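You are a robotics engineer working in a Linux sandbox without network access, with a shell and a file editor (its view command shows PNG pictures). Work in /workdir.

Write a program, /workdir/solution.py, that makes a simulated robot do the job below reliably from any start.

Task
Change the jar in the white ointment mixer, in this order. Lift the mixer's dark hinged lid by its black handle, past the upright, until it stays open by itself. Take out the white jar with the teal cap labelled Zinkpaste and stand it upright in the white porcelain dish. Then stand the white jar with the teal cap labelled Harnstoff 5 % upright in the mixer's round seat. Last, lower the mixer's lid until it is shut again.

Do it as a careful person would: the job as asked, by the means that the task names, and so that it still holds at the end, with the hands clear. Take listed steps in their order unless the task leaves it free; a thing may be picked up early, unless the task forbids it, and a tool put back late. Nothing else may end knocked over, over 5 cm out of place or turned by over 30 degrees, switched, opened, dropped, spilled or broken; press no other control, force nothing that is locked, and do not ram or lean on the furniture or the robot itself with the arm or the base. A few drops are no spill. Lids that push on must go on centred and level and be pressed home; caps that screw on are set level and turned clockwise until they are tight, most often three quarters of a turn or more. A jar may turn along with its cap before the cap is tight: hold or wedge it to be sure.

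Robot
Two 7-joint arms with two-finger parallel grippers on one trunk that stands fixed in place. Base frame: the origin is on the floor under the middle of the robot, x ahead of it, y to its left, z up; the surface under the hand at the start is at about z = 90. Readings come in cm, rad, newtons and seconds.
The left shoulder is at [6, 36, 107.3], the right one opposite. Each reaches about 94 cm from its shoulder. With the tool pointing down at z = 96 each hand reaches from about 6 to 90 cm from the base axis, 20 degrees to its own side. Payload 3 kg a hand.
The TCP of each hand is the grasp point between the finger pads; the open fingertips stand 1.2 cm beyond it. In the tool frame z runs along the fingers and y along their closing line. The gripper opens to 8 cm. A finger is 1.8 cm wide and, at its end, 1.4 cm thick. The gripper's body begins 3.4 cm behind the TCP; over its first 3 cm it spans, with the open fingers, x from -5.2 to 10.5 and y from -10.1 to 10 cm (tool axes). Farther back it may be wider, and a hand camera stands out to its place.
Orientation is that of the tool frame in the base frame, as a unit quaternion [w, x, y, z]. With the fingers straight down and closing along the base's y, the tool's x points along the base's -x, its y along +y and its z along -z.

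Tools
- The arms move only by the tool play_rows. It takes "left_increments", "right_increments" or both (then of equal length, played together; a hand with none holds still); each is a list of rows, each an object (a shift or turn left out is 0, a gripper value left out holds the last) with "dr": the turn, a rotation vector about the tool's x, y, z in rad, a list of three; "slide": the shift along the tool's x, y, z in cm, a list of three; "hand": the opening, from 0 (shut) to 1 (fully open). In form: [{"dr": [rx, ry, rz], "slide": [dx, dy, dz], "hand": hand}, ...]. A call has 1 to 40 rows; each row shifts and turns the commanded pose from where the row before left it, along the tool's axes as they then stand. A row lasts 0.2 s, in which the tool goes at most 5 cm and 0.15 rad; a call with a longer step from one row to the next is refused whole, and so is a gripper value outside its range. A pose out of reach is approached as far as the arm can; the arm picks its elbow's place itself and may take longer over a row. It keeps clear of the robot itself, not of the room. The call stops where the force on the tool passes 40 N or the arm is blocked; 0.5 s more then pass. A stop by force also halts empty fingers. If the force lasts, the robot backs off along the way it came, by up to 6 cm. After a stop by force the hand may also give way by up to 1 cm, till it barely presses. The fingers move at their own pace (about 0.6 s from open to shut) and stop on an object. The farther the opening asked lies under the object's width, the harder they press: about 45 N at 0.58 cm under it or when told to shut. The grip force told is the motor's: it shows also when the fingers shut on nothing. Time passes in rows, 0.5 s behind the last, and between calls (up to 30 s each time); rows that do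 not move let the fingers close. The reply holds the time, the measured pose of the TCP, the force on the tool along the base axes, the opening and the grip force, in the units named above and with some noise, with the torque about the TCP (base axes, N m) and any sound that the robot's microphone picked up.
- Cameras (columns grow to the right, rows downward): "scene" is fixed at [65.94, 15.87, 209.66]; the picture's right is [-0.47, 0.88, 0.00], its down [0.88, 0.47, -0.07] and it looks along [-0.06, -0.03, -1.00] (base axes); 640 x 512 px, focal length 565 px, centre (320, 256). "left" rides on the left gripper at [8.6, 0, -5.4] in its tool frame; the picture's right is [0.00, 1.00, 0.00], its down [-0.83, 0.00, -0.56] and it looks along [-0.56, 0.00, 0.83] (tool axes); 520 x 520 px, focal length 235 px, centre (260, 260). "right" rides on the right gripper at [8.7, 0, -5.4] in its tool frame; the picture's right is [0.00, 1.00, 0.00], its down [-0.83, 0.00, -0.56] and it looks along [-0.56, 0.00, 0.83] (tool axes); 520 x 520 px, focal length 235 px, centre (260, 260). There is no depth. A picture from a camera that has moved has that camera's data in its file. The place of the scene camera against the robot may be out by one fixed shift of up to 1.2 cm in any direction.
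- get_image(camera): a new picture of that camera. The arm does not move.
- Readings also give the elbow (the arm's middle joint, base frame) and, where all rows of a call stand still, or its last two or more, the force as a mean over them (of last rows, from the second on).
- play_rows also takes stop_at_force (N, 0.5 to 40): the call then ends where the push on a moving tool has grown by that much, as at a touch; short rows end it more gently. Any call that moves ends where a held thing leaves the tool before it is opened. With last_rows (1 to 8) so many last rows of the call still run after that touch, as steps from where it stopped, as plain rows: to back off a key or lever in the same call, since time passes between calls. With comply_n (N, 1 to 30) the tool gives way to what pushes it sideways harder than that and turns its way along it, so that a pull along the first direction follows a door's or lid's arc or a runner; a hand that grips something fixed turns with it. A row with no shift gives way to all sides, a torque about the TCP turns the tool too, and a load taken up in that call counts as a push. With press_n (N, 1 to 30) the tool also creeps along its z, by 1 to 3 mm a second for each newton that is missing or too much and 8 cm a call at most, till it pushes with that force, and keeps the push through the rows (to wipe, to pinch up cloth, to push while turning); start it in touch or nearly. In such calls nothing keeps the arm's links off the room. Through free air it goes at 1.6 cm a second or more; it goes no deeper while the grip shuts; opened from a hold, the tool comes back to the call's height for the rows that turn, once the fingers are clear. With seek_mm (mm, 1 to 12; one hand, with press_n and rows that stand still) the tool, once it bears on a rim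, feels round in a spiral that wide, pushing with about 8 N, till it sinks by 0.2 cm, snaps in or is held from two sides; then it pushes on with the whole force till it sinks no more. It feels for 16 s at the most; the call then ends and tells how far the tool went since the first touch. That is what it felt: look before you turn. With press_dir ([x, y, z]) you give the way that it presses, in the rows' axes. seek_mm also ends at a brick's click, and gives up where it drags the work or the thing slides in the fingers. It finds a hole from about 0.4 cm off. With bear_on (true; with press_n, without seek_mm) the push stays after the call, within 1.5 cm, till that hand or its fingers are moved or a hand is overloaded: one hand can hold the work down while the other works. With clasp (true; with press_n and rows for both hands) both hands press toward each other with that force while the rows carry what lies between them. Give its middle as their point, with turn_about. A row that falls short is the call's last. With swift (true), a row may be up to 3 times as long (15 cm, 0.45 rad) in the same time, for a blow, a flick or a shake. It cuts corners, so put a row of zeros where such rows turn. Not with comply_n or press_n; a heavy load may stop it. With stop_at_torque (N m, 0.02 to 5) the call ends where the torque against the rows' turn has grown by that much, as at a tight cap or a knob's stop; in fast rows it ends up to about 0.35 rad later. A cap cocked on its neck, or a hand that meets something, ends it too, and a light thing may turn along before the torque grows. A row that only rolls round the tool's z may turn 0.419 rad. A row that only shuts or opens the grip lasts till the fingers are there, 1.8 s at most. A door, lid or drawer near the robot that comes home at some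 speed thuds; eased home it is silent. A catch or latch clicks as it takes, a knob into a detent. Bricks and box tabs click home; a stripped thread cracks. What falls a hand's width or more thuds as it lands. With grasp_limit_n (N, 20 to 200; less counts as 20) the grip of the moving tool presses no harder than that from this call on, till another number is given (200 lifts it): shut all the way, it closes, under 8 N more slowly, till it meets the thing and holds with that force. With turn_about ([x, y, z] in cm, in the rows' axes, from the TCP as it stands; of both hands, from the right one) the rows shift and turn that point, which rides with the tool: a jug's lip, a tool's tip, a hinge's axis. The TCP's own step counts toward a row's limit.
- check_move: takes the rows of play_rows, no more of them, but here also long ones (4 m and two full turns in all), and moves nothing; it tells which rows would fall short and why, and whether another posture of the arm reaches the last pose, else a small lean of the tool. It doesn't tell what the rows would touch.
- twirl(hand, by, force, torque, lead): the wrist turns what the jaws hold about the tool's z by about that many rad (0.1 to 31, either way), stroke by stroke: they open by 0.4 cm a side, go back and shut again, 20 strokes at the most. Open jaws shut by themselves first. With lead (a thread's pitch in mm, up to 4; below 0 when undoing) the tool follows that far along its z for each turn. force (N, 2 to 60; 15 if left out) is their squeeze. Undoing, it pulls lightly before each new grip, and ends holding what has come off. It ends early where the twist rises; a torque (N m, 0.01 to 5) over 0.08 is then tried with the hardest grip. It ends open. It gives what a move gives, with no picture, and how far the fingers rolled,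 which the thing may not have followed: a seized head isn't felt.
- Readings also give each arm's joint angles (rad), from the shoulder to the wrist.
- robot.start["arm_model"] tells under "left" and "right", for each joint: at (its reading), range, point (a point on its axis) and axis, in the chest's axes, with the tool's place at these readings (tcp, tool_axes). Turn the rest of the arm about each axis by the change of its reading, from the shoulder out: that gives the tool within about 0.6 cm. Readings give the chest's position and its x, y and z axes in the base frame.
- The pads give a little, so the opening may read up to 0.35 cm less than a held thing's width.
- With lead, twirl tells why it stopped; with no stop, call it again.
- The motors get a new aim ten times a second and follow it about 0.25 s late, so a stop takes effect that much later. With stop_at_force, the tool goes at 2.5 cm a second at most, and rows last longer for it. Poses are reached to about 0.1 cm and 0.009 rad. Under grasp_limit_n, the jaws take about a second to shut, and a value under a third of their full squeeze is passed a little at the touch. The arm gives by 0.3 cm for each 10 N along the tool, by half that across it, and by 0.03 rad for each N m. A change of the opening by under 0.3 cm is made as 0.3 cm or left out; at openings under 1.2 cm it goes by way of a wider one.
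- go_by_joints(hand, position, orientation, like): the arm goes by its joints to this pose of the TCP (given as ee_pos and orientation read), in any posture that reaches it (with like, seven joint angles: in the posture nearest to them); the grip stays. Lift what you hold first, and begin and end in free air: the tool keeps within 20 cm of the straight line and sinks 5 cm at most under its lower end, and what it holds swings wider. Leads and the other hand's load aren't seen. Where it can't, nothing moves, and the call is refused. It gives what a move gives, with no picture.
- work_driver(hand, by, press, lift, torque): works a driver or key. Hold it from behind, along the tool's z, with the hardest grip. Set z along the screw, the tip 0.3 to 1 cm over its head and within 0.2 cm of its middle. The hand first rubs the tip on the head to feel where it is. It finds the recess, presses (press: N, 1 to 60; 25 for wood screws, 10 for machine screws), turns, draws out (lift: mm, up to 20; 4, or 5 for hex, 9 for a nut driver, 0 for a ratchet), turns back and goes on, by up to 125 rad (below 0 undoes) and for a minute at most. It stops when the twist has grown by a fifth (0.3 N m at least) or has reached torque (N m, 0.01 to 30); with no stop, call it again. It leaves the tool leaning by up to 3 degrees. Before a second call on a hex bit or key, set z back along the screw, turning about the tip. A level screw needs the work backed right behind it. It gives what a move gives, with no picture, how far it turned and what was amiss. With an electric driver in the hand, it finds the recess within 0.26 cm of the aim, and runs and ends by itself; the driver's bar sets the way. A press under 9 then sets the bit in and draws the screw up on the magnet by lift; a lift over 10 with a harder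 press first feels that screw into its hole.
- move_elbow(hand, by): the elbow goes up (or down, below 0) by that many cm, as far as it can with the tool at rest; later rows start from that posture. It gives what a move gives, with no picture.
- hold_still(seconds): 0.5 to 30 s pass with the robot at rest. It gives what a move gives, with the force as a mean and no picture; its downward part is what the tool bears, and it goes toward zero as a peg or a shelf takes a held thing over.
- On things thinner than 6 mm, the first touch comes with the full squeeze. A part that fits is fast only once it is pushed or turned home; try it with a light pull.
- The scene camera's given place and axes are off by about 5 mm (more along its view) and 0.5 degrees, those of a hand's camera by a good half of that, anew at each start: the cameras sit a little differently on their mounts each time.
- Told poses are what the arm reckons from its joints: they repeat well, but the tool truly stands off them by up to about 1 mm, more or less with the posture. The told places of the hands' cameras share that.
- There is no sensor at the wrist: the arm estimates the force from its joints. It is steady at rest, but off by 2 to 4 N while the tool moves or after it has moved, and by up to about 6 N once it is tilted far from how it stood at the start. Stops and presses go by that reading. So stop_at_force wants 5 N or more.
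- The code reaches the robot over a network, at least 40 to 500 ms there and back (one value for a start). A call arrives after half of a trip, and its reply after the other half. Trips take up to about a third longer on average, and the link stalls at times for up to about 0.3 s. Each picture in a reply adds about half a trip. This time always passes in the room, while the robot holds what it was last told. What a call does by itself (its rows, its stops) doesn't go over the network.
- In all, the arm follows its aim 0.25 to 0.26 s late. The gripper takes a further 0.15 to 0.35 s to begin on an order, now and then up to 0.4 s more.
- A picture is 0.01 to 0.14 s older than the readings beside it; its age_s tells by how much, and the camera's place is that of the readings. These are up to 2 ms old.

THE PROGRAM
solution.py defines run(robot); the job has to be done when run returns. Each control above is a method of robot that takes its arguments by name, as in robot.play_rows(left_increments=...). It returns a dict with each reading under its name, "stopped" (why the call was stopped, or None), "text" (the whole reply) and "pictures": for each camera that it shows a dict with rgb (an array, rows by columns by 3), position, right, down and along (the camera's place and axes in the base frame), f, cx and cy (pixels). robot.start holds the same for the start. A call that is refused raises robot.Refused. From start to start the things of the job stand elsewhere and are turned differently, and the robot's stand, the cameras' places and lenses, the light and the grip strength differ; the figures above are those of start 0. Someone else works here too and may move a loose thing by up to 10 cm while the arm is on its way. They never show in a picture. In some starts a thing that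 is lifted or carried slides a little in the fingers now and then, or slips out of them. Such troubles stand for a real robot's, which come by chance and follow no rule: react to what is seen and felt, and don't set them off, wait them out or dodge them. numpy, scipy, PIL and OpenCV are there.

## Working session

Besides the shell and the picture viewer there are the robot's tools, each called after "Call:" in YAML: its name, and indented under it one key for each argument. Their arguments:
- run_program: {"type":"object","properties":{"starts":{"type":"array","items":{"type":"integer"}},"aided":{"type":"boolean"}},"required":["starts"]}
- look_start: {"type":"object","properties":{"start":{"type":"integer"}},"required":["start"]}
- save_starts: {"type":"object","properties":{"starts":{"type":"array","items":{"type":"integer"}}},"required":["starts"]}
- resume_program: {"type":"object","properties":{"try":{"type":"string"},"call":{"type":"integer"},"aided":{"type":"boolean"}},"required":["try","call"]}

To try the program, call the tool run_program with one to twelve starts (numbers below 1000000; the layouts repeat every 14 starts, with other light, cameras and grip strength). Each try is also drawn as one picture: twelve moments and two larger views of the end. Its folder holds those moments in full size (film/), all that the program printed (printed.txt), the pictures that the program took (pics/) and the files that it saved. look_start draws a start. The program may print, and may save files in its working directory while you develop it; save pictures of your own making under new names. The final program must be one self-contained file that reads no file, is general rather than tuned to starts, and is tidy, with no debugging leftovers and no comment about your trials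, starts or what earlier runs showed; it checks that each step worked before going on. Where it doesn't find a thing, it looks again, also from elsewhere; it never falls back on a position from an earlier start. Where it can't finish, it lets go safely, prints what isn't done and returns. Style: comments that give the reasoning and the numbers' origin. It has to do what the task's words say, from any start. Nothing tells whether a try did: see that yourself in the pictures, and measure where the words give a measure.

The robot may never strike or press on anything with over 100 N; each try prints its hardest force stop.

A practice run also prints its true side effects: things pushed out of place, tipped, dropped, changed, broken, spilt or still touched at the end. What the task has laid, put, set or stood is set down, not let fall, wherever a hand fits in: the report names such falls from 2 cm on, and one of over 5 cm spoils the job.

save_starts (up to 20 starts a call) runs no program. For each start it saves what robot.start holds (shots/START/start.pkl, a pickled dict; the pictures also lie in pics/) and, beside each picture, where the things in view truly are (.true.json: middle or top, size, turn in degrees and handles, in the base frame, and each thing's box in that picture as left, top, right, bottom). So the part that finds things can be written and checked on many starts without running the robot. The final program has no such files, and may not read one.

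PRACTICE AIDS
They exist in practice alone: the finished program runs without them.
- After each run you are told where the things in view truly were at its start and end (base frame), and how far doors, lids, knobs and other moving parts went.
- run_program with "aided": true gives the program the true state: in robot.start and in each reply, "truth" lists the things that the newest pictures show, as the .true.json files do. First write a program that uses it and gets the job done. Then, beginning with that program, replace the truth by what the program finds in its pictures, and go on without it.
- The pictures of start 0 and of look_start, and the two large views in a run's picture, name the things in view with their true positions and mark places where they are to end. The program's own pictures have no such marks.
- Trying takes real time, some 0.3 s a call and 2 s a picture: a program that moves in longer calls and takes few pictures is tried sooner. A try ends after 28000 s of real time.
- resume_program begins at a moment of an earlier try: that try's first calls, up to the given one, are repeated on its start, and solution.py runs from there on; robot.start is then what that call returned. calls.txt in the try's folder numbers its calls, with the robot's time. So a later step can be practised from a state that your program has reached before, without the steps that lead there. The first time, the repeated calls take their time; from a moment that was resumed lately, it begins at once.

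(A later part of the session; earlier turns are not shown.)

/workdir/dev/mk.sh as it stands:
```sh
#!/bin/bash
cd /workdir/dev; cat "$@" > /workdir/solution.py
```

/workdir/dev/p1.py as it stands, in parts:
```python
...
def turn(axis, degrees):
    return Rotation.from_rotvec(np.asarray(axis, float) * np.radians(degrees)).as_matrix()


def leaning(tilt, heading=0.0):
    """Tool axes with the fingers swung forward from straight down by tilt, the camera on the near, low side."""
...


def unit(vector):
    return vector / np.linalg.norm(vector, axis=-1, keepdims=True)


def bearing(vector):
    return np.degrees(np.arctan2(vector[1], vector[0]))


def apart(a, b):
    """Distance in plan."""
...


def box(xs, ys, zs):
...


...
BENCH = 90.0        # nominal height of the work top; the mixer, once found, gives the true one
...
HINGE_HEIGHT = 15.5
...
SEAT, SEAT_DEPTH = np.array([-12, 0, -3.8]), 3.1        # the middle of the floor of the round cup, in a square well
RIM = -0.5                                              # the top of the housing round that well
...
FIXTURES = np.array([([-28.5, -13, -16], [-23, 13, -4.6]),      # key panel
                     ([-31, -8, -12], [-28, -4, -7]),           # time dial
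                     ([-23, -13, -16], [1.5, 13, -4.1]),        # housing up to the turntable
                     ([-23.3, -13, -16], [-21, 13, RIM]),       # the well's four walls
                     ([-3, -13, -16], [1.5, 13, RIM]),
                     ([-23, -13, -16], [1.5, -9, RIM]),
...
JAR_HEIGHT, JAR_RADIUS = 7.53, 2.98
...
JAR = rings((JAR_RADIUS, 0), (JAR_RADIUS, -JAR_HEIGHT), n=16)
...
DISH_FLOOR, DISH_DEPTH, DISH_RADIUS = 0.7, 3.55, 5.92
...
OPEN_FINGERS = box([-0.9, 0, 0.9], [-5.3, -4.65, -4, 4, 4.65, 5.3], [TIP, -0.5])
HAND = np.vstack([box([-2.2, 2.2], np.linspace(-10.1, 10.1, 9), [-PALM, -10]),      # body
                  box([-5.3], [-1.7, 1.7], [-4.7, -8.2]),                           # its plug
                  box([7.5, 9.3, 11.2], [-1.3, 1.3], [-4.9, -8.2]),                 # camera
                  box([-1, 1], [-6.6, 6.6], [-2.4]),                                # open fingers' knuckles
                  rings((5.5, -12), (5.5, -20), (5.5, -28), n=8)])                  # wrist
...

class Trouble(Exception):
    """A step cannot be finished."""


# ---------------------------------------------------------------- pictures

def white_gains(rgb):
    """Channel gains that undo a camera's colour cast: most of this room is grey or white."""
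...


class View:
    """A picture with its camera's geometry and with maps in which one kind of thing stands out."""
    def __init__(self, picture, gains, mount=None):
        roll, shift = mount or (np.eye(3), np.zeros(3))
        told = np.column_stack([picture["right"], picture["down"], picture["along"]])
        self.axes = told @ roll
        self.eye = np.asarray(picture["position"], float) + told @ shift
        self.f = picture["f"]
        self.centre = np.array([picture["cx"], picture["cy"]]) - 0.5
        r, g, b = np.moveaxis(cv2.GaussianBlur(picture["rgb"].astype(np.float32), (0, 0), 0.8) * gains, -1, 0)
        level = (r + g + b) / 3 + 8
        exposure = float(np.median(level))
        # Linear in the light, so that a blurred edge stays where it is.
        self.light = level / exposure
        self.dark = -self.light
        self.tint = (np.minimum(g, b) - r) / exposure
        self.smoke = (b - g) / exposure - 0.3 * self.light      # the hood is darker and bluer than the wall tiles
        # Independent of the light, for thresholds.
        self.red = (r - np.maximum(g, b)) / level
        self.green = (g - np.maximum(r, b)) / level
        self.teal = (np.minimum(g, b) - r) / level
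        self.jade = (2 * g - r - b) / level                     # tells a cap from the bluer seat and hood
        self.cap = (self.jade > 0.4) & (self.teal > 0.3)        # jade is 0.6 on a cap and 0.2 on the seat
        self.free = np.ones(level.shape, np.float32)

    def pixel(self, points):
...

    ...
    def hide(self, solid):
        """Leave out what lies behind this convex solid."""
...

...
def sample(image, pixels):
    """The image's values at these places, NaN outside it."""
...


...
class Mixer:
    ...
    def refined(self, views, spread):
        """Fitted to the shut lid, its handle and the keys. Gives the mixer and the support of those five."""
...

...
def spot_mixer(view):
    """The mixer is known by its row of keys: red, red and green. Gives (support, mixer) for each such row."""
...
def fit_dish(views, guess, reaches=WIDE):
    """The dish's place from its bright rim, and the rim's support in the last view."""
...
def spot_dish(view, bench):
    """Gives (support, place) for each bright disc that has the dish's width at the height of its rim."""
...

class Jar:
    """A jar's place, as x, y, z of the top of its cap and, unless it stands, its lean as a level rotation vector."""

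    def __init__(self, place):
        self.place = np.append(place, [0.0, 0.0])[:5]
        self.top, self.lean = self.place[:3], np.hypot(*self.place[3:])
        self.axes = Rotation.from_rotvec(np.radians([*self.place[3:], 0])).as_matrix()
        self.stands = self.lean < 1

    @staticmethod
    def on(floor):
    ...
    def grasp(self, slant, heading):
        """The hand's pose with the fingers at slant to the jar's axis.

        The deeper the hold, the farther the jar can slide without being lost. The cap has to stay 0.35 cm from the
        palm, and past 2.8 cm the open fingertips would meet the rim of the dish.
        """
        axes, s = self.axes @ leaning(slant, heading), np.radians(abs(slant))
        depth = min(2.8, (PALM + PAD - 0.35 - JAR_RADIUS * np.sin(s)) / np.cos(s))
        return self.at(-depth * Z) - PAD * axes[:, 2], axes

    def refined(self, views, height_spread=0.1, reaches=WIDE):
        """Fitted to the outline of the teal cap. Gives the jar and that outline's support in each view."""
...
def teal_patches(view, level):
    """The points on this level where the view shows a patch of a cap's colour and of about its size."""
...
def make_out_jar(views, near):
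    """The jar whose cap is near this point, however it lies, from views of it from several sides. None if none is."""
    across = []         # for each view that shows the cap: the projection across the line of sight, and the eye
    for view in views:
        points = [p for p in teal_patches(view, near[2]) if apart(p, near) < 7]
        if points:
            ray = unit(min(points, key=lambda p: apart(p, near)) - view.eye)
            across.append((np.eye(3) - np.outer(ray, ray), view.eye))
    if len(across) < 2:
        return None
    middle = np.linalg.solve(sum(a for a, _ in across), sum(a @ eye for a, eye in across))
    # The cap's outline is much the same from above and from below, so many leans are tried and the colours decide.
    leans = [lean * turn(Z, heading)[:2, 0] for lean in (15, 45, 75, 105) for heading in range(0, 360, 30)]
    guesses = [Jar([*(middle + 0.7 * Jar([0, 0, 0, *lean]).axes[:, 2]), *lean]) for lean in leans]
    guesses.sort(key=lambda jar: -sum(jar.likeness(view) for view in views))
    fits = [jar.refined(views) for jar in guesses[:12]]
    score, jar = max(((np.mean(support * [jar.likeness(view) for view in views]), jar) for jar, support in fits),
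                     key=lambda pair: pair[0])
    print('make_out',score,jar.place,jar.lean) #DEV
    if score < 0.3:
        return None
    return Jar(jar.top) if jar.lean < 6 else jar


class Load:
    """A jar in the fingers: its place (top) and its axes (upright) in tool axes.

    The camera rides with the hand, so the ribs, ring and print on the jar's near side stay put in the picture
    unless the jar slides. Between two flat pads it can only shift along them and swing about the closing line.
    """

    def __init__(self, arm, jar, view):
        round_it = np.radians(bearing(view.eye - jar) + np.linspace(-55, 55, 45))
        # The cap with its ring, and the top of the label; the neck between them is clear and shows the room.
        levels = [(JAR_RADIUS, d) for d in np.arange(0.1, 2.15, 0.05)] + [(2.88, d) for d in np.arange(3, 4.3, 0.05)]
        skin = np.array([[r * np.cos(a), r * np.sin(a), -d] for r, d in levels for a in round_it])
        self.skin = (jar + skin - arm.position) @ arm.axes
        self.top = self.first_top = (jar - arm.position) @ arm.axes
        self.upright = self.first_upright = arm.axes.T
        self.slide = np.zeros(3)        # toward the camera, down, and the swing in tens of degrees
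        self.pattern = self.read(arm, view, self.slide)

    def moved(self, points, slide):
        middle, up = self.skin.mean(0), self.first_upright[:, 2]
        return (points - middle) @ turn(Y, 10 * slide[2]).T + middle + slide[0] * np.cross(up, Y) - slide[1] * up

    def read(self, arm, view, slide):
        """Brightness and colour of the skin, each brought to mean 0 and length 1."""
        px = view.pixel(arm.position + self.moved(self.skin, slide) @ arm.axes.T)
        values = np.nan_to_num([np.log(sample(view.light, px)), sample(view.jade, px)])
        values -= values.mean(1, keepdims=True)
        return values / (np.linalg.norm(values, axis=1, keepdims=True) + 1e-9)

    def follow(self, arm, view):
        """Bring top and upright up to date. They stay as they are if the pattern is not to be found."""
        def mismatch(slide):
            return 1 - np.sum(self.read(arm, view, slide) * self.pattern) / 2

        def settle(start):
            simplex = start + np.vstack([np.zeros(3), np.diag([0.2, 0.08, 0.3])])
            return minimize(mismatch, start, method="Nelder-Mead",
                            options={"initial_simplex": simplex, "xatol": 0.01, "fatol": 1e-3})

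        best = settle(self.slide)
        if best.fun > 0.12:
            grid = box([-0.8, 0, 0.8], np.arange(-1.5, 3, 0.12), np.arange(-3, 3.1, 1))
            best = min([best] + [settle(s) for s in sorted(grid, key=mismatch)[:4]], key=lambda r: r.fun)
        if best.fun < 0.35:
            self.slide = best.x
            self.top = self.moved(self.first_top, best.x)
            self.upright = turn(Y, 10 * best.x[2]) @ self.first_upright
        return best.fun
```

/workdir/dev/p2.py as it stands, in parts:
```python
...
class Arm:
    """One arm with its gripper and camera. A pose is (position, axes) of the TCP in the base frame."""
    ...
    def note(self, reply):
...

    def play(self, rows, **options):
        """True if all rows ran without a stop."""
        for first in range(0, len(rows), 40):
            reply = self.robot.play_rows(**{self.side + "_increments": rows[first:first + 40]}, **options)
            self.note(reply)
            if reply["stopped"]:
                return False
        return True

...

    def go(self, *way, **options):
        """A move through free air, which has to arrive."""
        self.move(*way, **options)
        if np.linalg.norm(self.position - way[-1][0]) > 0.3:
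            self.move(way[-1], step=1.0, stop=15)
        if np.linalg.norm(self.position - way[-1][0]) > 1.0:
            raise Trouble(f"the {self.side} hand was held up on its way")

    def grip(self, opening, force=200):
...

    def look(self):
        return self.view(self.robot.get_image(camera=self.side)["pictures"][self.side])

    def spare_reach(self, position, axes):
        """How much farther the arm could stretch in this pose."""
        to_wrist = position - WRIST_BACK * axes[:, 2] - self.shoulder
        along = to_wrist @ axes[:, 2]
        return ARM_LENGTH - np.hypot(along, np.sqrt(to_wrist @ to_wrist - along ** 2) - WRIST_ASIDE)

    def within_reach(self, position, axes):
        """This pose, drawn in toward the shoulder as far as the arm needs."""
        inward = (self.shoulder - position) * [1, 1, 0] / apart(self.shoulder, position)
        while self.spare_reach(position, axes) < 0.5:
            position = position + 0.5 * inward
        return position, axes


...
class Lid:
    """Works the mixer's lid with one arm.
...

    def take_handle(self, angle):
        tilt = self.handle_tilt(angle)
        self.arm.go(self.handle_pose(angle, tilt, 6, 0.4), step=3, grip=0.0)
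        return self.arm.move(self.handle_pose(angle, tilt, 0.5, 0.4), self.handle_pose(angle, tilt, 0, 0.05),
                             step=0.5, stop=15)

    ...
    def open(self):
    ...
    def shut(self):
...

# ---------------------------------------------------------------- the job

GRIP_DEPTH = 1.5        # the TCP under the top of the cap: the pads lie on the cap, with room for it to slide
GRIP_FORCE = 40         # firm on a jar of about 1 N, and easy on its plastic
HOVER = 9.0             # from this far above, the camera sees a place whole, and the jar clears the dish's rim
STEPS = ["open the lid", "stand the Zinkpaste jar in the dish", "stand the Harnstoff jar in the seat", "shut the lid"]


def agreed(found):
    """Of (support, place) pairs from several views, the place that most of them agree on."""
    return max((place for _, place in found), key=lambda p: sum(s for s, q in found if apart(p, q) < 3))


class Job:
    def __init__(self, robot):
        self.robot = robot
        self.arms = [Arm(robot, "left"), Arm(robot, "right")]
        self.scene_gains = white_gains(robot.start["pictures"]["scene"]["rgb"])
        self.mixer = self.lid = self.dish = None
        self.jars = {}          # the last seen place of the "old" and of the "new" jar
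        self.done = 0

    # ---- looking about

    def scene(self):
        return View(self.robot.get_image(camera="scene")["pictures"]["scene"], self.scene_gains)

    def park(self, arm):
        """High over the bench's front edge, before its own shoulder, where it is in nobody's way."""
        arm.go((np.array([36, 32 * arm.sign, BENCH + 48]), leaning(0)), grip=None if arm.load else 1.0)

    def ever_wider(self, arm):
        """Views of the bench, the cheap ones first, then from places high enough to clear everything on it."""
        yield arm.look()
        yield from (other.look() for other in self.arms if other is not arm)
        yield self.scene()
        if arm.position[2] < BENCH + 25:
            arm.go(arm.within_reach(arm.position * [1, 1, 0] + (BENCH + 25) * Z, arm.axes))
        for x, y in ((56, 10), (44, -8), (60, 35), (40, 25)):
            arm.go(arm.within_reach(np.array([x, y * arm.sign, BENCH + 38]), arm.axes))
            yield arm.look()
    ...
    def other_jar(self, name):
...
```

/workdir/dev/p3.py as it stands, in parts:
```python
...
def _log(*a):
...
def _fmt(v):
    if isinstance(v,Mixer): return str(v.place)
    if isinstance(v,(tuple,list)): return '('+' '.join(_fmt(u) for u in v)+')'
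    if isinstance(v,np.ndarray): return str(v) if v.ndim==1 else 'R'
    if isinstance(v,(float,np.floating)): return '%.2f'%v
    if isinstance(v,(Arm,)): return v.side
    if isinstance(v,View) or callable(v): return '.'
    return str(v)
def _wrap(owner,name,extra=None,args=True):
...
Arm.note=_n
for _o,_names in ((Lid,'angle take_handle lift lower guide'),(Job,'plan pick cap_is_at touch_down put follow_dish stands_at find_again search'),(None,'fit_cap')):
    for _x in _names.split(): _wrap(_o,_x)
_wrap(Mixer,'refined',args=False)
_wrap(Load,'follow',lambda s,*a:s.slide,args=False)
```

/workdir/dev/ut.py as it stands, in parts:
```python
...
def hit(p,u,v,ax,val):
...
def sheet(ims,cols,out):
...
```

```bash
cd /workdir/dev; python3 - <<'E'
s=open('p1.py').read()
s=s.replace('''class Trouble(Exception):
    """A step cannot be finished."""
''','''class Trouble(Exception):
    """A step cannot be finished."""


class Dropped(Exception):
    """The jar has left the fingers."""
''')
s=s.replace("self.cap = (self.jade > 0.4) & (self.teal > 0.3)        #","self.cap = (self.jade > 0.37) & (self.teal > 0.3)       #")
s=s.replace("past 2.8 cm the open","past 2.7 cm the open").replace("depth = min(2.8,","depth = min(2.7,")
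s=s.replace('''def unit(vector):''','''def tilt_of(axes):
    """How far the fingers are from pointing straight down."""
    return np.degrees(np.arccos(np.clip(-axes[2, 2], -1, 1)))


def strides(way, step, swing):
    """Poses at most step cm and swing rad apart, on straight lines from each pose of the way to the next."""
    poses = [way[0]]
    for (position, axes), (goal, goal_axes) in zip(way, way[1:]):
        spin = Rotation.from_matrix(axes.T @ goal_axes).as_rotvec()
        n = int(np.ceil(max(np.linalg.norm(goal - position) / step, np.linalg.norm(spin) / swing) - 1e-6))
        poses += [(position + k / n * (goal - position), axes @ Rotation.from_rotvec(k / n * spin).as_matrix())
                  for k in range(1, n + 1)]
    return poses


def unit(vector):''')
s=s.replace('''class Jar:
    """A jar's place''','''def is_bare(view, points, bench):
    """Whether the view shows nothing but smooth work top under these points and between them."""
    cell, low, high = 0.4, points[:, :2].min(0) - 2, points[:, :2].max(0) + 2
    light = view.plan(np.arange(low[0], high[0], cell), np.arange(low[1], high[1], cell), bench)
    inside = np.zeros(light.shape, np.uint8)
    cv2.fillConvexPoly(inside, cv2.convexHull(((points[:, :2] - low) / cell)[:, ::-1].astype(np.int32)), 1)
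    # The median wipes out the joints of the work top. Shadows are soft: they change by under a tenth in a cell.
    smooth = cv2.medianBlur(np.nan_to_num(np.log(light), nan=-9), 5)[...]
    contrast = cv2.morphologyEx(smooth, cv2.MORPH_GRADIENT, np.ones((3, 3)))
    return bool(smooth[inside > 0].min() > -2 and contrast[inside > 0].max() < 0.15)


class Jar:
    """A jar's place''')
a=s.index('class Load:')
s=s[:a]+'''class Load:
    """A jar in the fingers: the top of its cap and its axes, both in tool axes.

    The camera rides with the hand, so the ribs, ring and print on the jar's near side stay put in the picture
    unless the jar slides. Between two flat pads it can only shift along them and swing about the closing line.
    """

    def __init__(self, arm, jar, view):
        eye = (view.eye - jar.top) @ jar.axes
        self.side_in_view = np.hypot(eye[0], eye[1]) > 2 * JAR_RADIUS
        round_it = np.radians(bearing(eye) + np.linspace(-55, 55, 45))
        # The cap with its ring, and the top of the label; the neck between them is clear and shows the room.
        levels = [(JAR_RADIUS, d) for d in np.arange(0.1, 2.15, 0.05)] + [(2.88, d) for d in np.arange(3, 4.3, 0.05)]
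        skin = np.array([[r * np.cos(a), r * np.sin(a), -d] for r, d in levels for a in round_it])
        centred = [1, 0, 1]             # the closing jaws have drawn the jar to their middle
        self.top = self.first_top = (jar.top - arm.position) @ arm.axes * centred
        self.axes = self.first_axes = arm.axes.T @ jar.axes
        self.skin = self.at(skin)
        self.slide = np.zeros(3)        # toward the camera, down, and the swing in tens of degrees
        self.pattern = self.read(arm, view, self.slide)

    def at(self, points):
        return self.top + np.asarray(points, float) @ self.axes.T

    def moved(self, points, slide):
        middle, up = self.skin.mean(0), self.first_axes[:, 2]
        return (points - middle) @ turn(Y, 10 * slide[2]).T + middle + slide[0] * np.cross(up, Y) - slide[1] * up

    def read(self, arm, view, slide):
        """Brightness and colour of the skin, each brought to mean 0 and length 1."""
        px = view.pixel(arm.position + self.moved(self.skin, slide) @ arm.axes.T)
        values = np.nan_to_num([np.log(sample(view.light, px)), sample(view.jade, px)])
        values -= values.mean(1, keepdims=True)
        return values / (np.linalg.norm(values, axis=1, keepdims=True) + 1e-9)

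    def follow(self, arm, view):
        """Bring top and axes up to date. They stay as they are if the pattern is not to be found."""
        def mismatch(slide):
            return 1 - np.sum(self.read(arm, view, slide) * self.pattern) / 2

        def settle(start):
            simplex = start + np.vstack([np.zeros(3), np.diag([0.2, 0.08, 0.3])])
            return minimize(mismatch, start, method="Nelder-Mead",
                            options={"initial_simplex": simplex, "xatol": 0.01, "fatol": 1e-3})

        if not self.side_in_view:
            return
        best = settle(self.slide)
        if best.fun > 0.12:
            grid = box([-1.6, -0.8, 0, 0.8], np.arange(-1.5, 4.5, 0.12), np.arange(-3, 3.1, 1))
            best = min([best] + [settle(s) for s in sorted(grid, key=mismatch)[:4]], key=lambda r: r.fun)
        self.fun = best.fun #DEV
        if best.fun < 0.35:
            self.slide = best.x
            self.top = self.moved(self.first_top, best.x)
            self.axes = turn(Y, 10 * best.x[2]) @ self.first_axes
'''
s=s.replace("cv2.medianBlur(np.nan_to_num(np.log(light), nan=-9), 5)[...]","cv2.medianBlur(np.nan_to_num(np.log(light), nan=-9), 5)")
open('p1.py','w').write(s)

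s=open('p2_v1.py').read()
a=s.index('    def play(self, rows'); b=s.index('    def go(self')
s=s[:a]+'''    @property
    def pose(self):
        return self.position, self.axes

    def holds(self):
        return abs(self.width - 2 * JAR_RADIUS) < 0.7

    def rows(self, way, step, swing):
        poses = strides([self.pose, *way], step, swing)
        return [{"slide": ((q - p) @ a).tolist(), "dr": Rotation.from_matrix(a.T @ b).as_rotvec().tolist()}
                for (p, a), (q, b) in zip(poses, poses[1:])] or [{}]

    def reaches(self, *way):
        """Whether the joints and the other arm allow this way."""
        try:
            reply = self.robot.check_move(**{self.side + "_increments": self.rows(way, np.inf, 2.0)})
        except self.robot.Refused:
            return False
        return "fall short" not in reply["text"]

    def play(self, rows, **options):
        """True if all rows ran without a stop."""
        for first in range(0, len(rows), 40):
            reply = self.robot.play_rows(**{self.side + "_increments": rows[first:first + 40]}, **options)
            self.note(reply)
            if self.load and not self.holds():
                raise Dropped
            if reply["stopped"]:
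                return False
        return True

    def move(self, *way, step=4.0, swing=0.12, grip=None, stop=None):
        """Go straight from pose to pose, step cm and swing rad to a row. True unless something stopped the hand."""
        rows = self.rows(way, step, swing)
        if grip is not None:
            rows[0]["hand"] = grip
        return self.play(rows, **({"stop_at_force": stop} if stop else {}))

'''+s[b:]
s=s.replace('''    def look(self):
        return self.view(self.robot.get_image(camera=self.side)["pictures"][self.side])
''','''    def look(self):
        """A new view. With a jar in the fingers it also shows how that sits in them now."""
        view = self.view(self.robot.get_image(camera=self.side)["pictures"][self.side])
        if self.load:
            self.load.follow(self, view)
            view.hide(self.position + self.load.at(1.1 * JAR) @ self.axes.T)
        return view

    def line(self, position):
        return bearing(position - self.shoulder)

    def roll(self, position, axes):
        """How far the hand is turned from the arm's own line. The last joint's travel is centred 45 degrees inward."""
        centre = -45 * self.sign
        return (bearing(axes[:, 1]) - 90 - self.line(position) - centre + 180) % 360 - 180 + centre
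''')
a=s.index('# ---------------------------------------------------------------- the job')
s=s[:a]+'''# ---------------------------------------------------------------- the job

HOVER = 9.0             # from this far above, the camera sees a place whole, and the jar clears the dish's rim
HEADROOM = 4.0          # under a carried jar: as far as it can slide before it is lost
# Slants of the fingers to the jar's axis. A small one gives the deepest hold and keeps the camera high, a large one
# reaches farther. A jar on its side is taken with the hand over its cap and stood up with the hand beside it.
SLANTS = (10, 15, 20, 25, 30, 35)
ANY_SLANTS = (10, 25, -10, 35, -25, -40, -55, -65, 45, -75)
STEPS = ["open the lid", "stand the Zinkpaste jar in the dish", "stand the Harnstoff jar in the seat", "shut the lid"]


def raised(pose, height):
    """The pose that much higher, square to the closing line so that the open fingers stay on their sides of a jar."""
    position, axes = pose
    return position + height * unit(Z - axes[2, 1] * axes[:, 1]), axes


class Job:
    def __init__(self, robot):
        self.robot = robot
        self.arms = [Arm(robot, "left"), Arm(robot, "right")]
        self.arm = self.arms[0]                     # the one at work; the other is parked
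        self.scene_gains = white_gains(robot.start["pictures"]["scene"]["rgb"])
        self.mixer = self.dish = None
        self.jar = self.other_jar = None            # the one that is dealt with and the other, as last seen
        self.done = 0

    # ---- moving among the things

    def clearance(self, position, axes):
        """The hand's least distance from all but the jar that it is after.

        The fingers are placed by close views, to a millimetre or two, so their distance counts fivefold.
        """
        points = position + np.vstack([HAND, OPEN_FINGERS]) @ axes.T
        local = self.mixer.local(points)[:, None]
        gaps = np.linalg.norm(np.maximum(np.maximum(FIXTURES[:, 0] - local, local - FIXTURES[:, 1]), 0), axis=2).min(1)
        rims = [(self.mixer.at(SEAT + SEAT_DEPTH * Z), 3.35, 3.75)]         # middle, inner and outer radius
        rims += [(self.dish + DISH_DEPTH * Z, 5.65, DISH_RADIUS)] if self.dish is not None else []
        rims += [(self.other_jar.top, 0, JAR_RADIUS)] if self.other_jar else []
        for middle, inner, outer in rims:
            x, y, z = (points - middle).T
            radius = np.hypot(x, y)
            gaps = np.minimum(gaps, np.hypot(radius - np.clip(radius, inner, outer), np.maximum(z, 0)))
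        return min(gaps[:len(HAND)].min(), 5 * gaps[len(HAND):].min())

    def route(self, start, end):
        """Up, across and down; by way of the bench's front where the straight way would brush the open lid."""
        arm, mixer = self.arm, self.mixer
        (p, a), (q, b) = start, end
        spin = arm.line(q) + arm.roll(q, b) - arm.line(p) - arm.roll(p, a)
        if mixer is None or (apart(p, q) < 2 and np.trace(a.T @ b) > 2.9):
            return [end]
        # An empty hand keeps the height of a loaded one, which takes it over a jar in the seat as well.
        hang = max([5.0] + ([-(arm.load.at(JAR) @ axes[2]).min() for axes in (a, b)] if arm.load else []))
        over = [np.maximum(mixer.local(point), [-np.inf, -np.inf, RIM + HEADROOM + hang]) for point in (p, q)]
        for limit in (np.inf, -12, -20, -28):
            near = [np.minimum(point, [limit, np.inf, np.inf]) for point in over]
            way = [(over[0], a), (near[0], a), (near[1], b), (over[1], b)]
            if abs(spin) > 120:         # the shorter way round might pass the last joint's stop
                way.insert(2, ((near[0] + near[1]) / 2, turn(Z, spin / 2) @ a))
            way = [arm.within_reach(mixer.at(point), axes) for point, axes in way]
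            if min(self.clearance(*pose) for pose in strides(way, 2, 0.15)) > 1:
                break
        return way + [end]

    def travel(self, pose):
        """A jar is carried at 12 cm a second; an empty hand goes faster, and opens on its way."""
        self.arm.go(*self.route(self.arm.pose, pose), **({"step": 2.5} if self.arm.load else {"grip": 1.0}))

    def park(self):
        """High over the bench's front edge, before its own shoulder, where the arm is in nobody's way."""
        self.travel((np.array([36, 32 * self.arm.sign, BENCH + 48]), leaning(0)))

    def change_to(self, arm):
        if arm is not self.arm:
            self.park()
            self.arm = arm

    # ---- looking about

    def ever_wider(self):
        """Views of the bench, the cheap ones first, then from places high enough to clear everything on it."""
        arm = self.arm
        yield from (each.look() for each in sorted(self.arms, key=lambda each: each is not arm))
        yield View(self.robot.get_image(camera="scene")["pictures"]["scene"], self.scene_gains)
        for x, y in ((56, 10), (60, 35), (50, -8), (48, 25)):
            position = np.array([x, y * arm.sign, BENCH + 38])
            self.travel(arm.within_reach(position, arm.axes if arm.load else leaning(0)))
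            yield arm.look()

    def find_mixer(self):
        found = [hit for arm in self.arms for hit in spot_mixer(arm.first_view)]
        found = found or next(filter(None, map(spot_mixer, self.ever_wider())), None)
        if not found:
            raise Trouble("the mixer is nowhere to be seen")
        mixer = max(found, key=lambda hit: hit[0])[1]
        self.arms.sort(key=lambda arm: apart(arm.shoulder, mixer.hinge))
        arm, self.arm = self.arms
        self.change_to(arm)
        # Three ever closer views, the last as near to the handle as the camera is to the fingers it is set by.
        views = []
        for point, tilt, opening in (([-28, -6, 24], 0, 1.0), ([-20, 0, 16.5], 0, 1.0), ([-25, 0, 12.5], 40, 0.0)):
            arm.go(mixer.pose(point, tilt), grip=opening)
            views.append(arm.look())
            mixer, support = mixer.refined(views, [1, 1, 1, 2])
        if arm.mount is None or support[:2].min() < 0.6:
            raise Trouble("the lid's handle cannot be placed closely enough")
        self.mixer = mixer
        return views[:2] + [arm.first_view for arm in self.arms]

    def search(self, views, spot, name):
        """The place that most views agree on. Unless two of those given show the thing, more are taken."""
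        found = [hit for view in views for hit in spot(view, self.mixer.bench)]
        more = self.ever_wider()
        while sum(support for support, _ in found) < 1.5 and (view := next(more, None)):
            found += spot(view, self.mixer.bench)
        if not found:
            raise Trouble(f"{name} is nowhere to be seen")
        return max((place for _, place in found), key=lambda p: sum(s for s, q in found if apart(p, q) < 3))

    def find_dish(self):
        for view in self.ever_wider():
            places = [place for _, place in spot_dish(view, self.mixer.bench) if apart(place, self.dish) < 20]
            if places:
                self.dish = min(places, key=lambda place: apart(place, self.dish))
                return
        raise Trouble("the dish is nowhere to be seen")

    def find_jar(self):
        """The jar nearest to where it last was: it may have been pushed, or have dropped, tipped and rolled."""
        def in_mixer(point):
            x, y, _ = self.mixer.local(point)
            return -29 < x < 2 and abs(y) < 14

        tried = []
        for view in self.ever_wider():
            points = [p for p in teal_patches(view, self.mixer.hinge[2] + 1) if in_mixer(p)]
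            points += [p for p in teal_patches(view, self.mixer.bench + 5) if not in_mixer(p)]
            for near in sorted(points, key=lambda p: apart(p, self.jar.top)):
                if apart(near, self.jar.top) < 35 and all(apart(near, p) > 4.5 for p in tried + [self.other_jar.top]):
                    tried.append(near)
                    jar = make_out_jar([self.look_at(near, offset) for offset in ([3, 7], [-4, 0], [3, -7])], near)
                    if jar and apart(jar.top, self.other_jar.top) > 2:
                        self.jar = jar
                        return
        raise Trouble("the jar is nowhere to be seen")

    def look_at(self, point, offset):
        """A view of a point from 10 cm over it, offset along and across the arm's line, or as near as is clear."""
        line = self.arm.line(point)
        pose = self.arm.within_reach(point + turn(Z, line) @ [*offset, 10], leaning(5, line))
        while self.clearance(*pose) < 2:
            pose = self.arm.within_reach(pose[0] + 0.5 * (Z - self.mixer.axes[:, 0]), pose[1])
        self.travel(pose)
        return self.arm.look()

    # ---- choosing a hold

    def heading_for(self, arm, jar, slant, spare=0.0):
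        """The heading round the jar from which the hand comes down to it most naturally. None if from none."""
        options = []
        for heading in range(0, 360, 10):
            pose = jar.grasp(slant, heading)
            roll, tilt = arm.roll(*pose), tilt_of(pose[1])
            if abs(roll + 45 * arm.sign) < 165 and (jar.stands or tilt < 50) and abs(pose[1][2, 1]) < 0.5:
                poses = [raised(pose, height) for height in (0, 2, HOVER)]
                if min(arm.spare_reach(*p) for p in poses) > spare:
                    options.append((abs(roll) + 2 * tilt, heading, poses))
        for room in (1.5, 0.7):
            for _, heading, poses in sorted(options, key=lambda option: option[0]):
                if all(self.clearance(*p) > room for p in poses):
                    return heading
        return None

    def plan(self, jar, floor):
        """An arm and a slant that serve both for this standing jar and for its place on floor. None if none do."""
        for arm in self.arms:
            for spare in (4.0, 2.0, 0.0):
                for slant in SLANTS:
                    if all(self.heading_for(arm, end, slant, spare) is not None for end in (jar, Jar.on(floor))):
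                        return arm, slant
        return None

    def plan_stopover(self, goal):
        """A bare spot on the bench to stand the jar on, from which it can go on to goal. Gives spot, arm and slant."""
        mixer, jar = self.mixer, self.jar
        # No nearer to the bench's edge than the mixer itself stands.
        spots = sorted(mixer.at(box([-30, -25, -20], np.arange(-50, 51, 4), [-HINGE_HEIGHT])),
                       key=lambda spot: apart(spot, jar.top))
        holds = [(arm, slant, heading) for arm in self.arms for slant in ANY_SLANTS
                 if (heading := self.heading_for(arm, jar, slant)) is not None]
        if not holds:
            raise Trouble("the fingers cannot get at the jar where it is")
        self.change_to(holds[0][0])
        holds = [(slant, jar.grasp(slant, heading)) for arm, slant, heading in holds if arm is self.arm]
        for view in self.ever_wider():
            view.hide(mixer.at(box([-28.5, 1.5], [-13, 13], [-HINGE_HEIGHT, RIM])))
            for spot in spots:
                stood = Jar.on(spot)
                if not is_bare(view, stood.at(1.5 * JAR), mixer.bench) or self.plan(stood, goal) is None:
                    continue
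                for slant, taken in holds:
                    heading = self.heading_for(self.arm, stood, slant, 1.0)
                    if heading is None:
                        continue
                    put = stood.grasp(slant, heading)
                    hand = put[0] + HAND @ put[1].T
                    low_parts = np.vstack([stood.at(JAR), hand[hand[:, 2] < mixer.bench + 9]])
                    way = [*self.route(self.arm.pose, raised(taken, HOVER)), taken,
                           *self.route(taken, raised(put, HOVER)), put]
                    if is_bare(view, low_parts, mixer.bench) and self.arm.reaches(*way):
                        return spot, self.arm, slant
        raise Trouble("there is no free spot to stand the jar on")

    # ---- one jar

    def pick(self, slant):
        """Take the jar under its cap. False if it is not as it was last seen."""
        arm, views = self.arm, []
        heading = self.heading_for(arm, self.jar, slant)
        self.travel(raised(self.jar.grasp(slant, heading), HOVER))
        # Look, and come down by what was seen: first to where the fingertips are just over the jar, then all the way.
        for leeway, height, pace in ((2.5, 4.5, {"step": 2}), (0.6, 0, {"step": 0.5, "stop": 10})):
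            views.append(arm.look())
            seen, support = self.jar.refined(views)
            if support[-1] < 0.5 or apart(seen.top, self.jar.top) > leeway:
                break
            self.jar = seen
            if not arm.move(raised(seen.grasp(slant, heading), height), **pace):
                break
        else:
            # From this low the cap's top mirrors the room, so only part of its outline shows.
            seen, support = self.jar.refined([arm.look()])
            if support[0] > 0.35 and apart(seen.top, self.jar.top) < 0.8:
                arm.grip(0.0)
                if arm.holds():
                    arm.load = Load(arm, self.jar, arm.look())
                    return True
                arm.grip(1.0)
        arm.move(raised(self.jar.grasp(slant, heading), HOVER), step=2)
        return False

    def standing_pose(self, floor):
        """The pose in which the held jar stands on floor; it settles from a few degrees of lean. None if none."""
        load = self.arm.load
        upright = np.degrees(np.arctan2(-load.axes[0, 2], -load.axes[2, 2]))
        for slant in upright + np.array([0, -3, 3, -6, 6, -9, 9]):
            heading = self.heading_for(self.arm, Jar.on(floor), slant)
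            if heading is not None:
                axes = leaning(slant, heading)
                return floor - axes @ load.at(-JAR_HEIGHT * Z), axes
        return None

    def touch_down(self, position, axes):
        """Lower until the jar bears. True if that is at the height it should be."""
        arm = self.arm
        for _ in range(3):
            height = arm.position[2]
            if arm.move((position - 1.8 * Z, axes), step=0.3, stop=6):
                return False
            # The force reading wanders by some newtons, so an early stop only counts when it comes again at once.
            if arm.position[2] < position[2] + 0.4 or height - arm.position[2] < 0.15:
                break
        return arm.position[2] < position[2] + 1.0

    def release(self):
        arm = self.arm
        self.jar = Jar(arm.position + arm.axes @ arm.load.top)
        arm.load = None
        arm.grip(1.0)
        arm.move(arm.within_reach(*raised(arm.pose, HOVER)), step=2)

    def put(self, goal, follow=None):
        """Stand the held jar on goal(). follow(view) keeps a loose goal up to date and is False if it has moved.

        False if the jar is still held, because the goal is out of reach or the jar does not go down there.
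        """
        heights = [HOVER, DISH_DEPTH + 1, 0]        # at the second the jar's bottom is still 1 cm over any rim
        stage = 0
        for _ in range(12):
            pose = self.standing_pose(goal())
            if pose is None:
                break
            if heights[stage] > 0:
                self.travel(raised(pose, heights[stage]))
            arrived = heights[stage] > 0 or self.touch_down(*pose)
            view = self.arm.look()
            stage = stage + 1 if (follow is None or follow(view)) and arrived else 0
            if stage == len(heights):
                self.release()
                return True
        return False

    def carry(self, arm, slant, goal, follow=None, fallback=None):
        """True if the jar was taken and set down on goal(). Else it is not held, and has to be looked for."""
        self.change_to(arm)
        fallback = self.jar.at(-JAR_HEIGHT * Z) if self.jar.stands else goal()
        if not self.pick(slant):
            return False
        try:
            try:
                # Straight out of its place, and see how it hangs before it has to pass over anything.
                arm.go(raised(arm.pose, SEAT_DEPTH + HEADROOM), step=2.5)
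                arm.look()
                return self.put(goal, follow)
            finally:
                if arm.load and arm.holds() and not self.put(lambda: fallback):
                    raise Trouble("the jar cannot be set down")
        except Dropped:
            print("The jar slipped from the fingers.")
            self.release()
            return False

    def follow_dish(self, view):
        seen, support = fit_dish([view], self.dish)
        if support > 0.4 and apart(seen, self.dish) < 2:
            shift, self.dish = apart(seen, self.dish), seen
            return shift < 0.6
        self.find_dish()
        return False

    def is_placed(self, goal, follow):
        """Whether the jar is seen upright on goal(), from over it."""
        self.travel(self.arm.within_reach(*raised((self.jar.top - 2.5 * Z, self.arm.axes), HOVER)))
        view = self.arm.look()
        seen, support = self.jar.refined([view], 0.5)
        view.hide(seen.at(1.1 * JAR))
        if follow:
            follow(view)
        self.jar = seen if support[0] > 0.7 else self.jar
        # The seat leaves a jar 0.4 cm of play; on the dish's sloping side its top would be farther off than this.
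        off = seen.at(-JAR_HEIGHT * Z) - goal()
        return support[0] > 0.7 and np.hypot(off[0], off[1]) < 1.0 and abs(off[2]) < 0.6

    def bring(self, goal, follow=None):
        """Stand the jar on goal(); by way of the bench if it has tipped, or if no one arm reaches both places."""
        for _ in range(10):
            plan = self.plan(self.jar, goal()) if self.jar.stands else None
            if plan is None:
                spot, arm, slant = self.plan_stopover(goal())
                self.carry(arm, slant, lambda: spot)
            elif self.carry(*plan, goal, follow) and self.is_placed(goal, follow):
                return
            self.find_jar()
        raise Trouble("the jar does not stay in its place")

    # ---- the whole

    def work(self):
        views = self.find_mixer()
        seat, lid = self.mixer.at(SEAT), Lid(self.arm, self.mixer)
        self.dish = self.search(views, spot_dish, "the dish")
        # The Zinkpaste jar is shut in the mixer, so the one jar that stands on the bench is the Harnstoff jar.
        self.jar, self.other_jar = Jar.on(seat), Jar(self.search(views, spot_jars, "the Harnstoff jar"))
        into_dish = (lambda: self.dish, self.follow_dish)
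        lid.open()
        self.done = 1
        self.bring(*into_dish)
        self.done, self.jar, self.other_jar = 2, self.other_jar, self.jar
        self.bring(lambda: seat)
        self.done = 3
        self.change_to(lid.arm)
        lid.shut()
        self.done = 4
        self.park()

    def let_go(self):
        """Set down whatever is held, by touch, and draw the hand back."""
        arm = self.arm
        if arm.load and arm.holds():
            arm.load = None
            arm.move((arm.position * [1, 1, 0] + (BENCH + 2) * Z, arm.axes), step=0.4, stop=8)
        arm.load = None
        arm.grip(1.0 if arm.width > 2 else 0.4)
        arm.move((arm.position - 8 * arm.axes[:, 2], arm.axes), step=1, stop=15)


def run(robot):
    job = Job(robot)
    try:
        job.work()
        print("The jar is changed and the lid is shut.")
    except (Trouble, robot.Refused) as trouble:
        job.let_go()
        print(f"Stopped: {trouble}. Not done: {'; '.join(STEPS[job.done:]) or 'parking the hand'}.")
'''
s=s.replace("def carry(self, arm, slant, goal, follow=None, fallback=None):","def carry(self, arm, slant, goal, follow=None):")
open('p2.py','w').write(s)

s=open('p3.py').read()
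s=s.replace("    if isinstance(v,Mixer): return str(v.place)","    if isinstance(v,(Mixer,Jar)): return str(v.place)")
s=s.replace("(Job,'plan pick cap_is_at touch_down put follow_dish stands_at find_again search'),(None,'fit_cap'))","(Job,'plan_stopover pick touch_down put carry follow_dish is_placed find_dish search'),(Arm,'reaches'),(None,'make_out_jar'))")
s=s.replace("_wrap(Load,'follow',lambda s,*a:s.slide,args=False)","""_wrap(Load,'follow',lambda s,*a:'%.2f %s'%(getattr(s,'fun',-1),s.slide),args=False)
_wrap(Job,'find_jar',lambda s:s.jar.place)
_ref=Jar.refined
def _r(self,views,*a,**k):
    import sys
    r=_ref(self,views,*a,**k)
    if sys._getframe(1).f_code.co_name in('pick','is_placed'): _log('cap',self.place,'->',_fmt(r))
    return r
Jar.refined=_r
_play=Arm.play
def _p(self,*a,**k):
    try: return _play(self,*a,**k)
    except Dropped: _log('DROPPED'); raise
Arm.play=_p""")
open('p3.py','w').write(s)
E
sed -i "s/    print('make_out',score,jar.place,jar.lean) #DEV/    globals().get('_log',print)('make_out',score,jar.place,jar.lean) #DEV/" p1.py
cat > t7.py <<'E'
# bareness map on real pictures
from t2 import *
ims=[]
for run,cam,idx,my in (('015_start63','left',-2,25),('015_start63','scene',0,25),('015_start66','scene',0,25),('018_start69','left',1,25),('018_start71','scene',0,25),('018_start79','scene',0,35)):
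    fs=sorted(glob.glob(f'/workdir/runs/{run}/pics/*_{cam}.png')); p=load(fs[idx]); v=View(p,white_gains(load(fs[0])['rgb']))
    im=Image.fromarray(p['rgb']); d=ImageDraw.Draw(im)
    for x in range(40,100,4):
        for y in range(-40,90,4):
            ok=is_bare(v,Jar.on(np.array([x,y,90.])).at(1.5*JAR),90.); u=v.pixel([x,y,90.])
            d.ellipse([u[0]-2,u[1]-2,u[0]+2,u[1]+2],fill='lime' if ok else 'red')
    ims.append(im)
sheet(ims,3,'/workdir/pics/a.png')
E
python3 t7.py; ./mk.sh p1.py p2.py p3.py; python3 -m pyflakes ../solution.py 2>&1 | head
```

```text
python3.13: No module named pyflakes
```

View /workdir/pics/a.png

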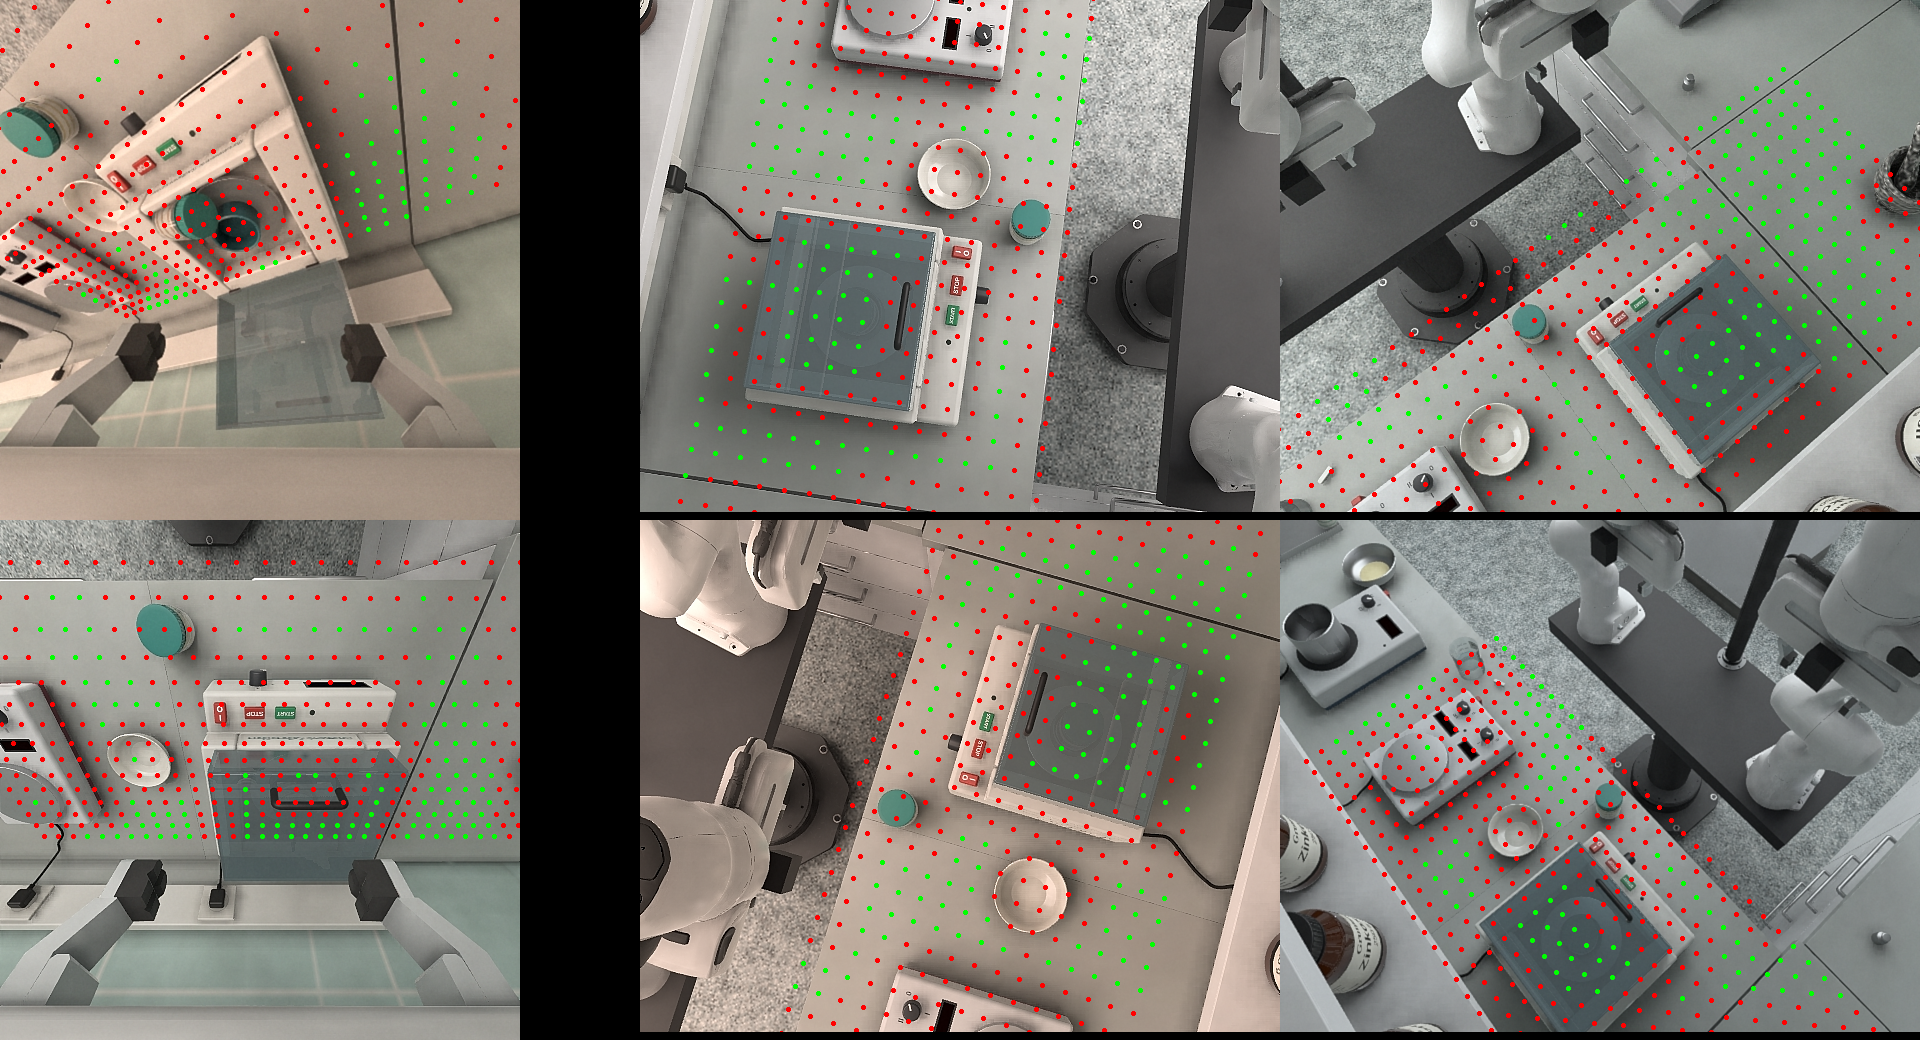

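```bash
cd /workdir/dev; sed -i 's/stood.at(1.5 \* JAR)/stood.at(2.4 * JAR)/' p2.py; ./mk.sh p1.py p2.py p3.py; cat > rep.sh <<'E'
#!/bin/bash
# rep.sh runprefix : one digest line per try
cd /workdir; for d in runs/$1_*; do echo "== $d $(grep -c . $d/calls.txt) calls"; python3 - $d/log.txt <<'P'
import sys,re
o=[]
for l in open(sys.argv[1]):
    l=l.strip(); w=l.split(' ')[0]; r=l.split('->')[-1].strip()
    if w=='angle': o.append('A%.0f'%float(r))
    elif w=='pick': o.append('pick%s%s'%(l.split()[1],'' if r=='True' else ':FALSE'))
    elif w in('touch_down','put','is_placed','follow_dish','take_handle','reaches') and r=='False': o.append(w+':FALSE')
    elif w=='is_placed': o.append('placed')
    elif w=='follow':
        n=[float(x) for x in re.findall(r'-?\d+\.?\d*',r)]
        if n[0]>0.12 or max(map(abs,n[1:]))>0.3: o.append('slide'+r.replace('None','').replace('  ',' '))
    elif w=='cap':
        s=float(re.findall(r'-?\d+\.?\d*',r)[-1])
        if s<0.6: o.append('s%.2f'%s)
    elif w in('DROPPED','guide'): o.append(w)
    elif w in('find_jar','find_dish','plan_stopover','TRUTH','SCEN'): o.append('\n   '+(l if w.isupper() else w+' '+r))
print(' '.join(o))
P
done
E
python3 -c "import ast;ast.parse(open('/workdir/solution.py').read())"
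```

```text
(no output)
```

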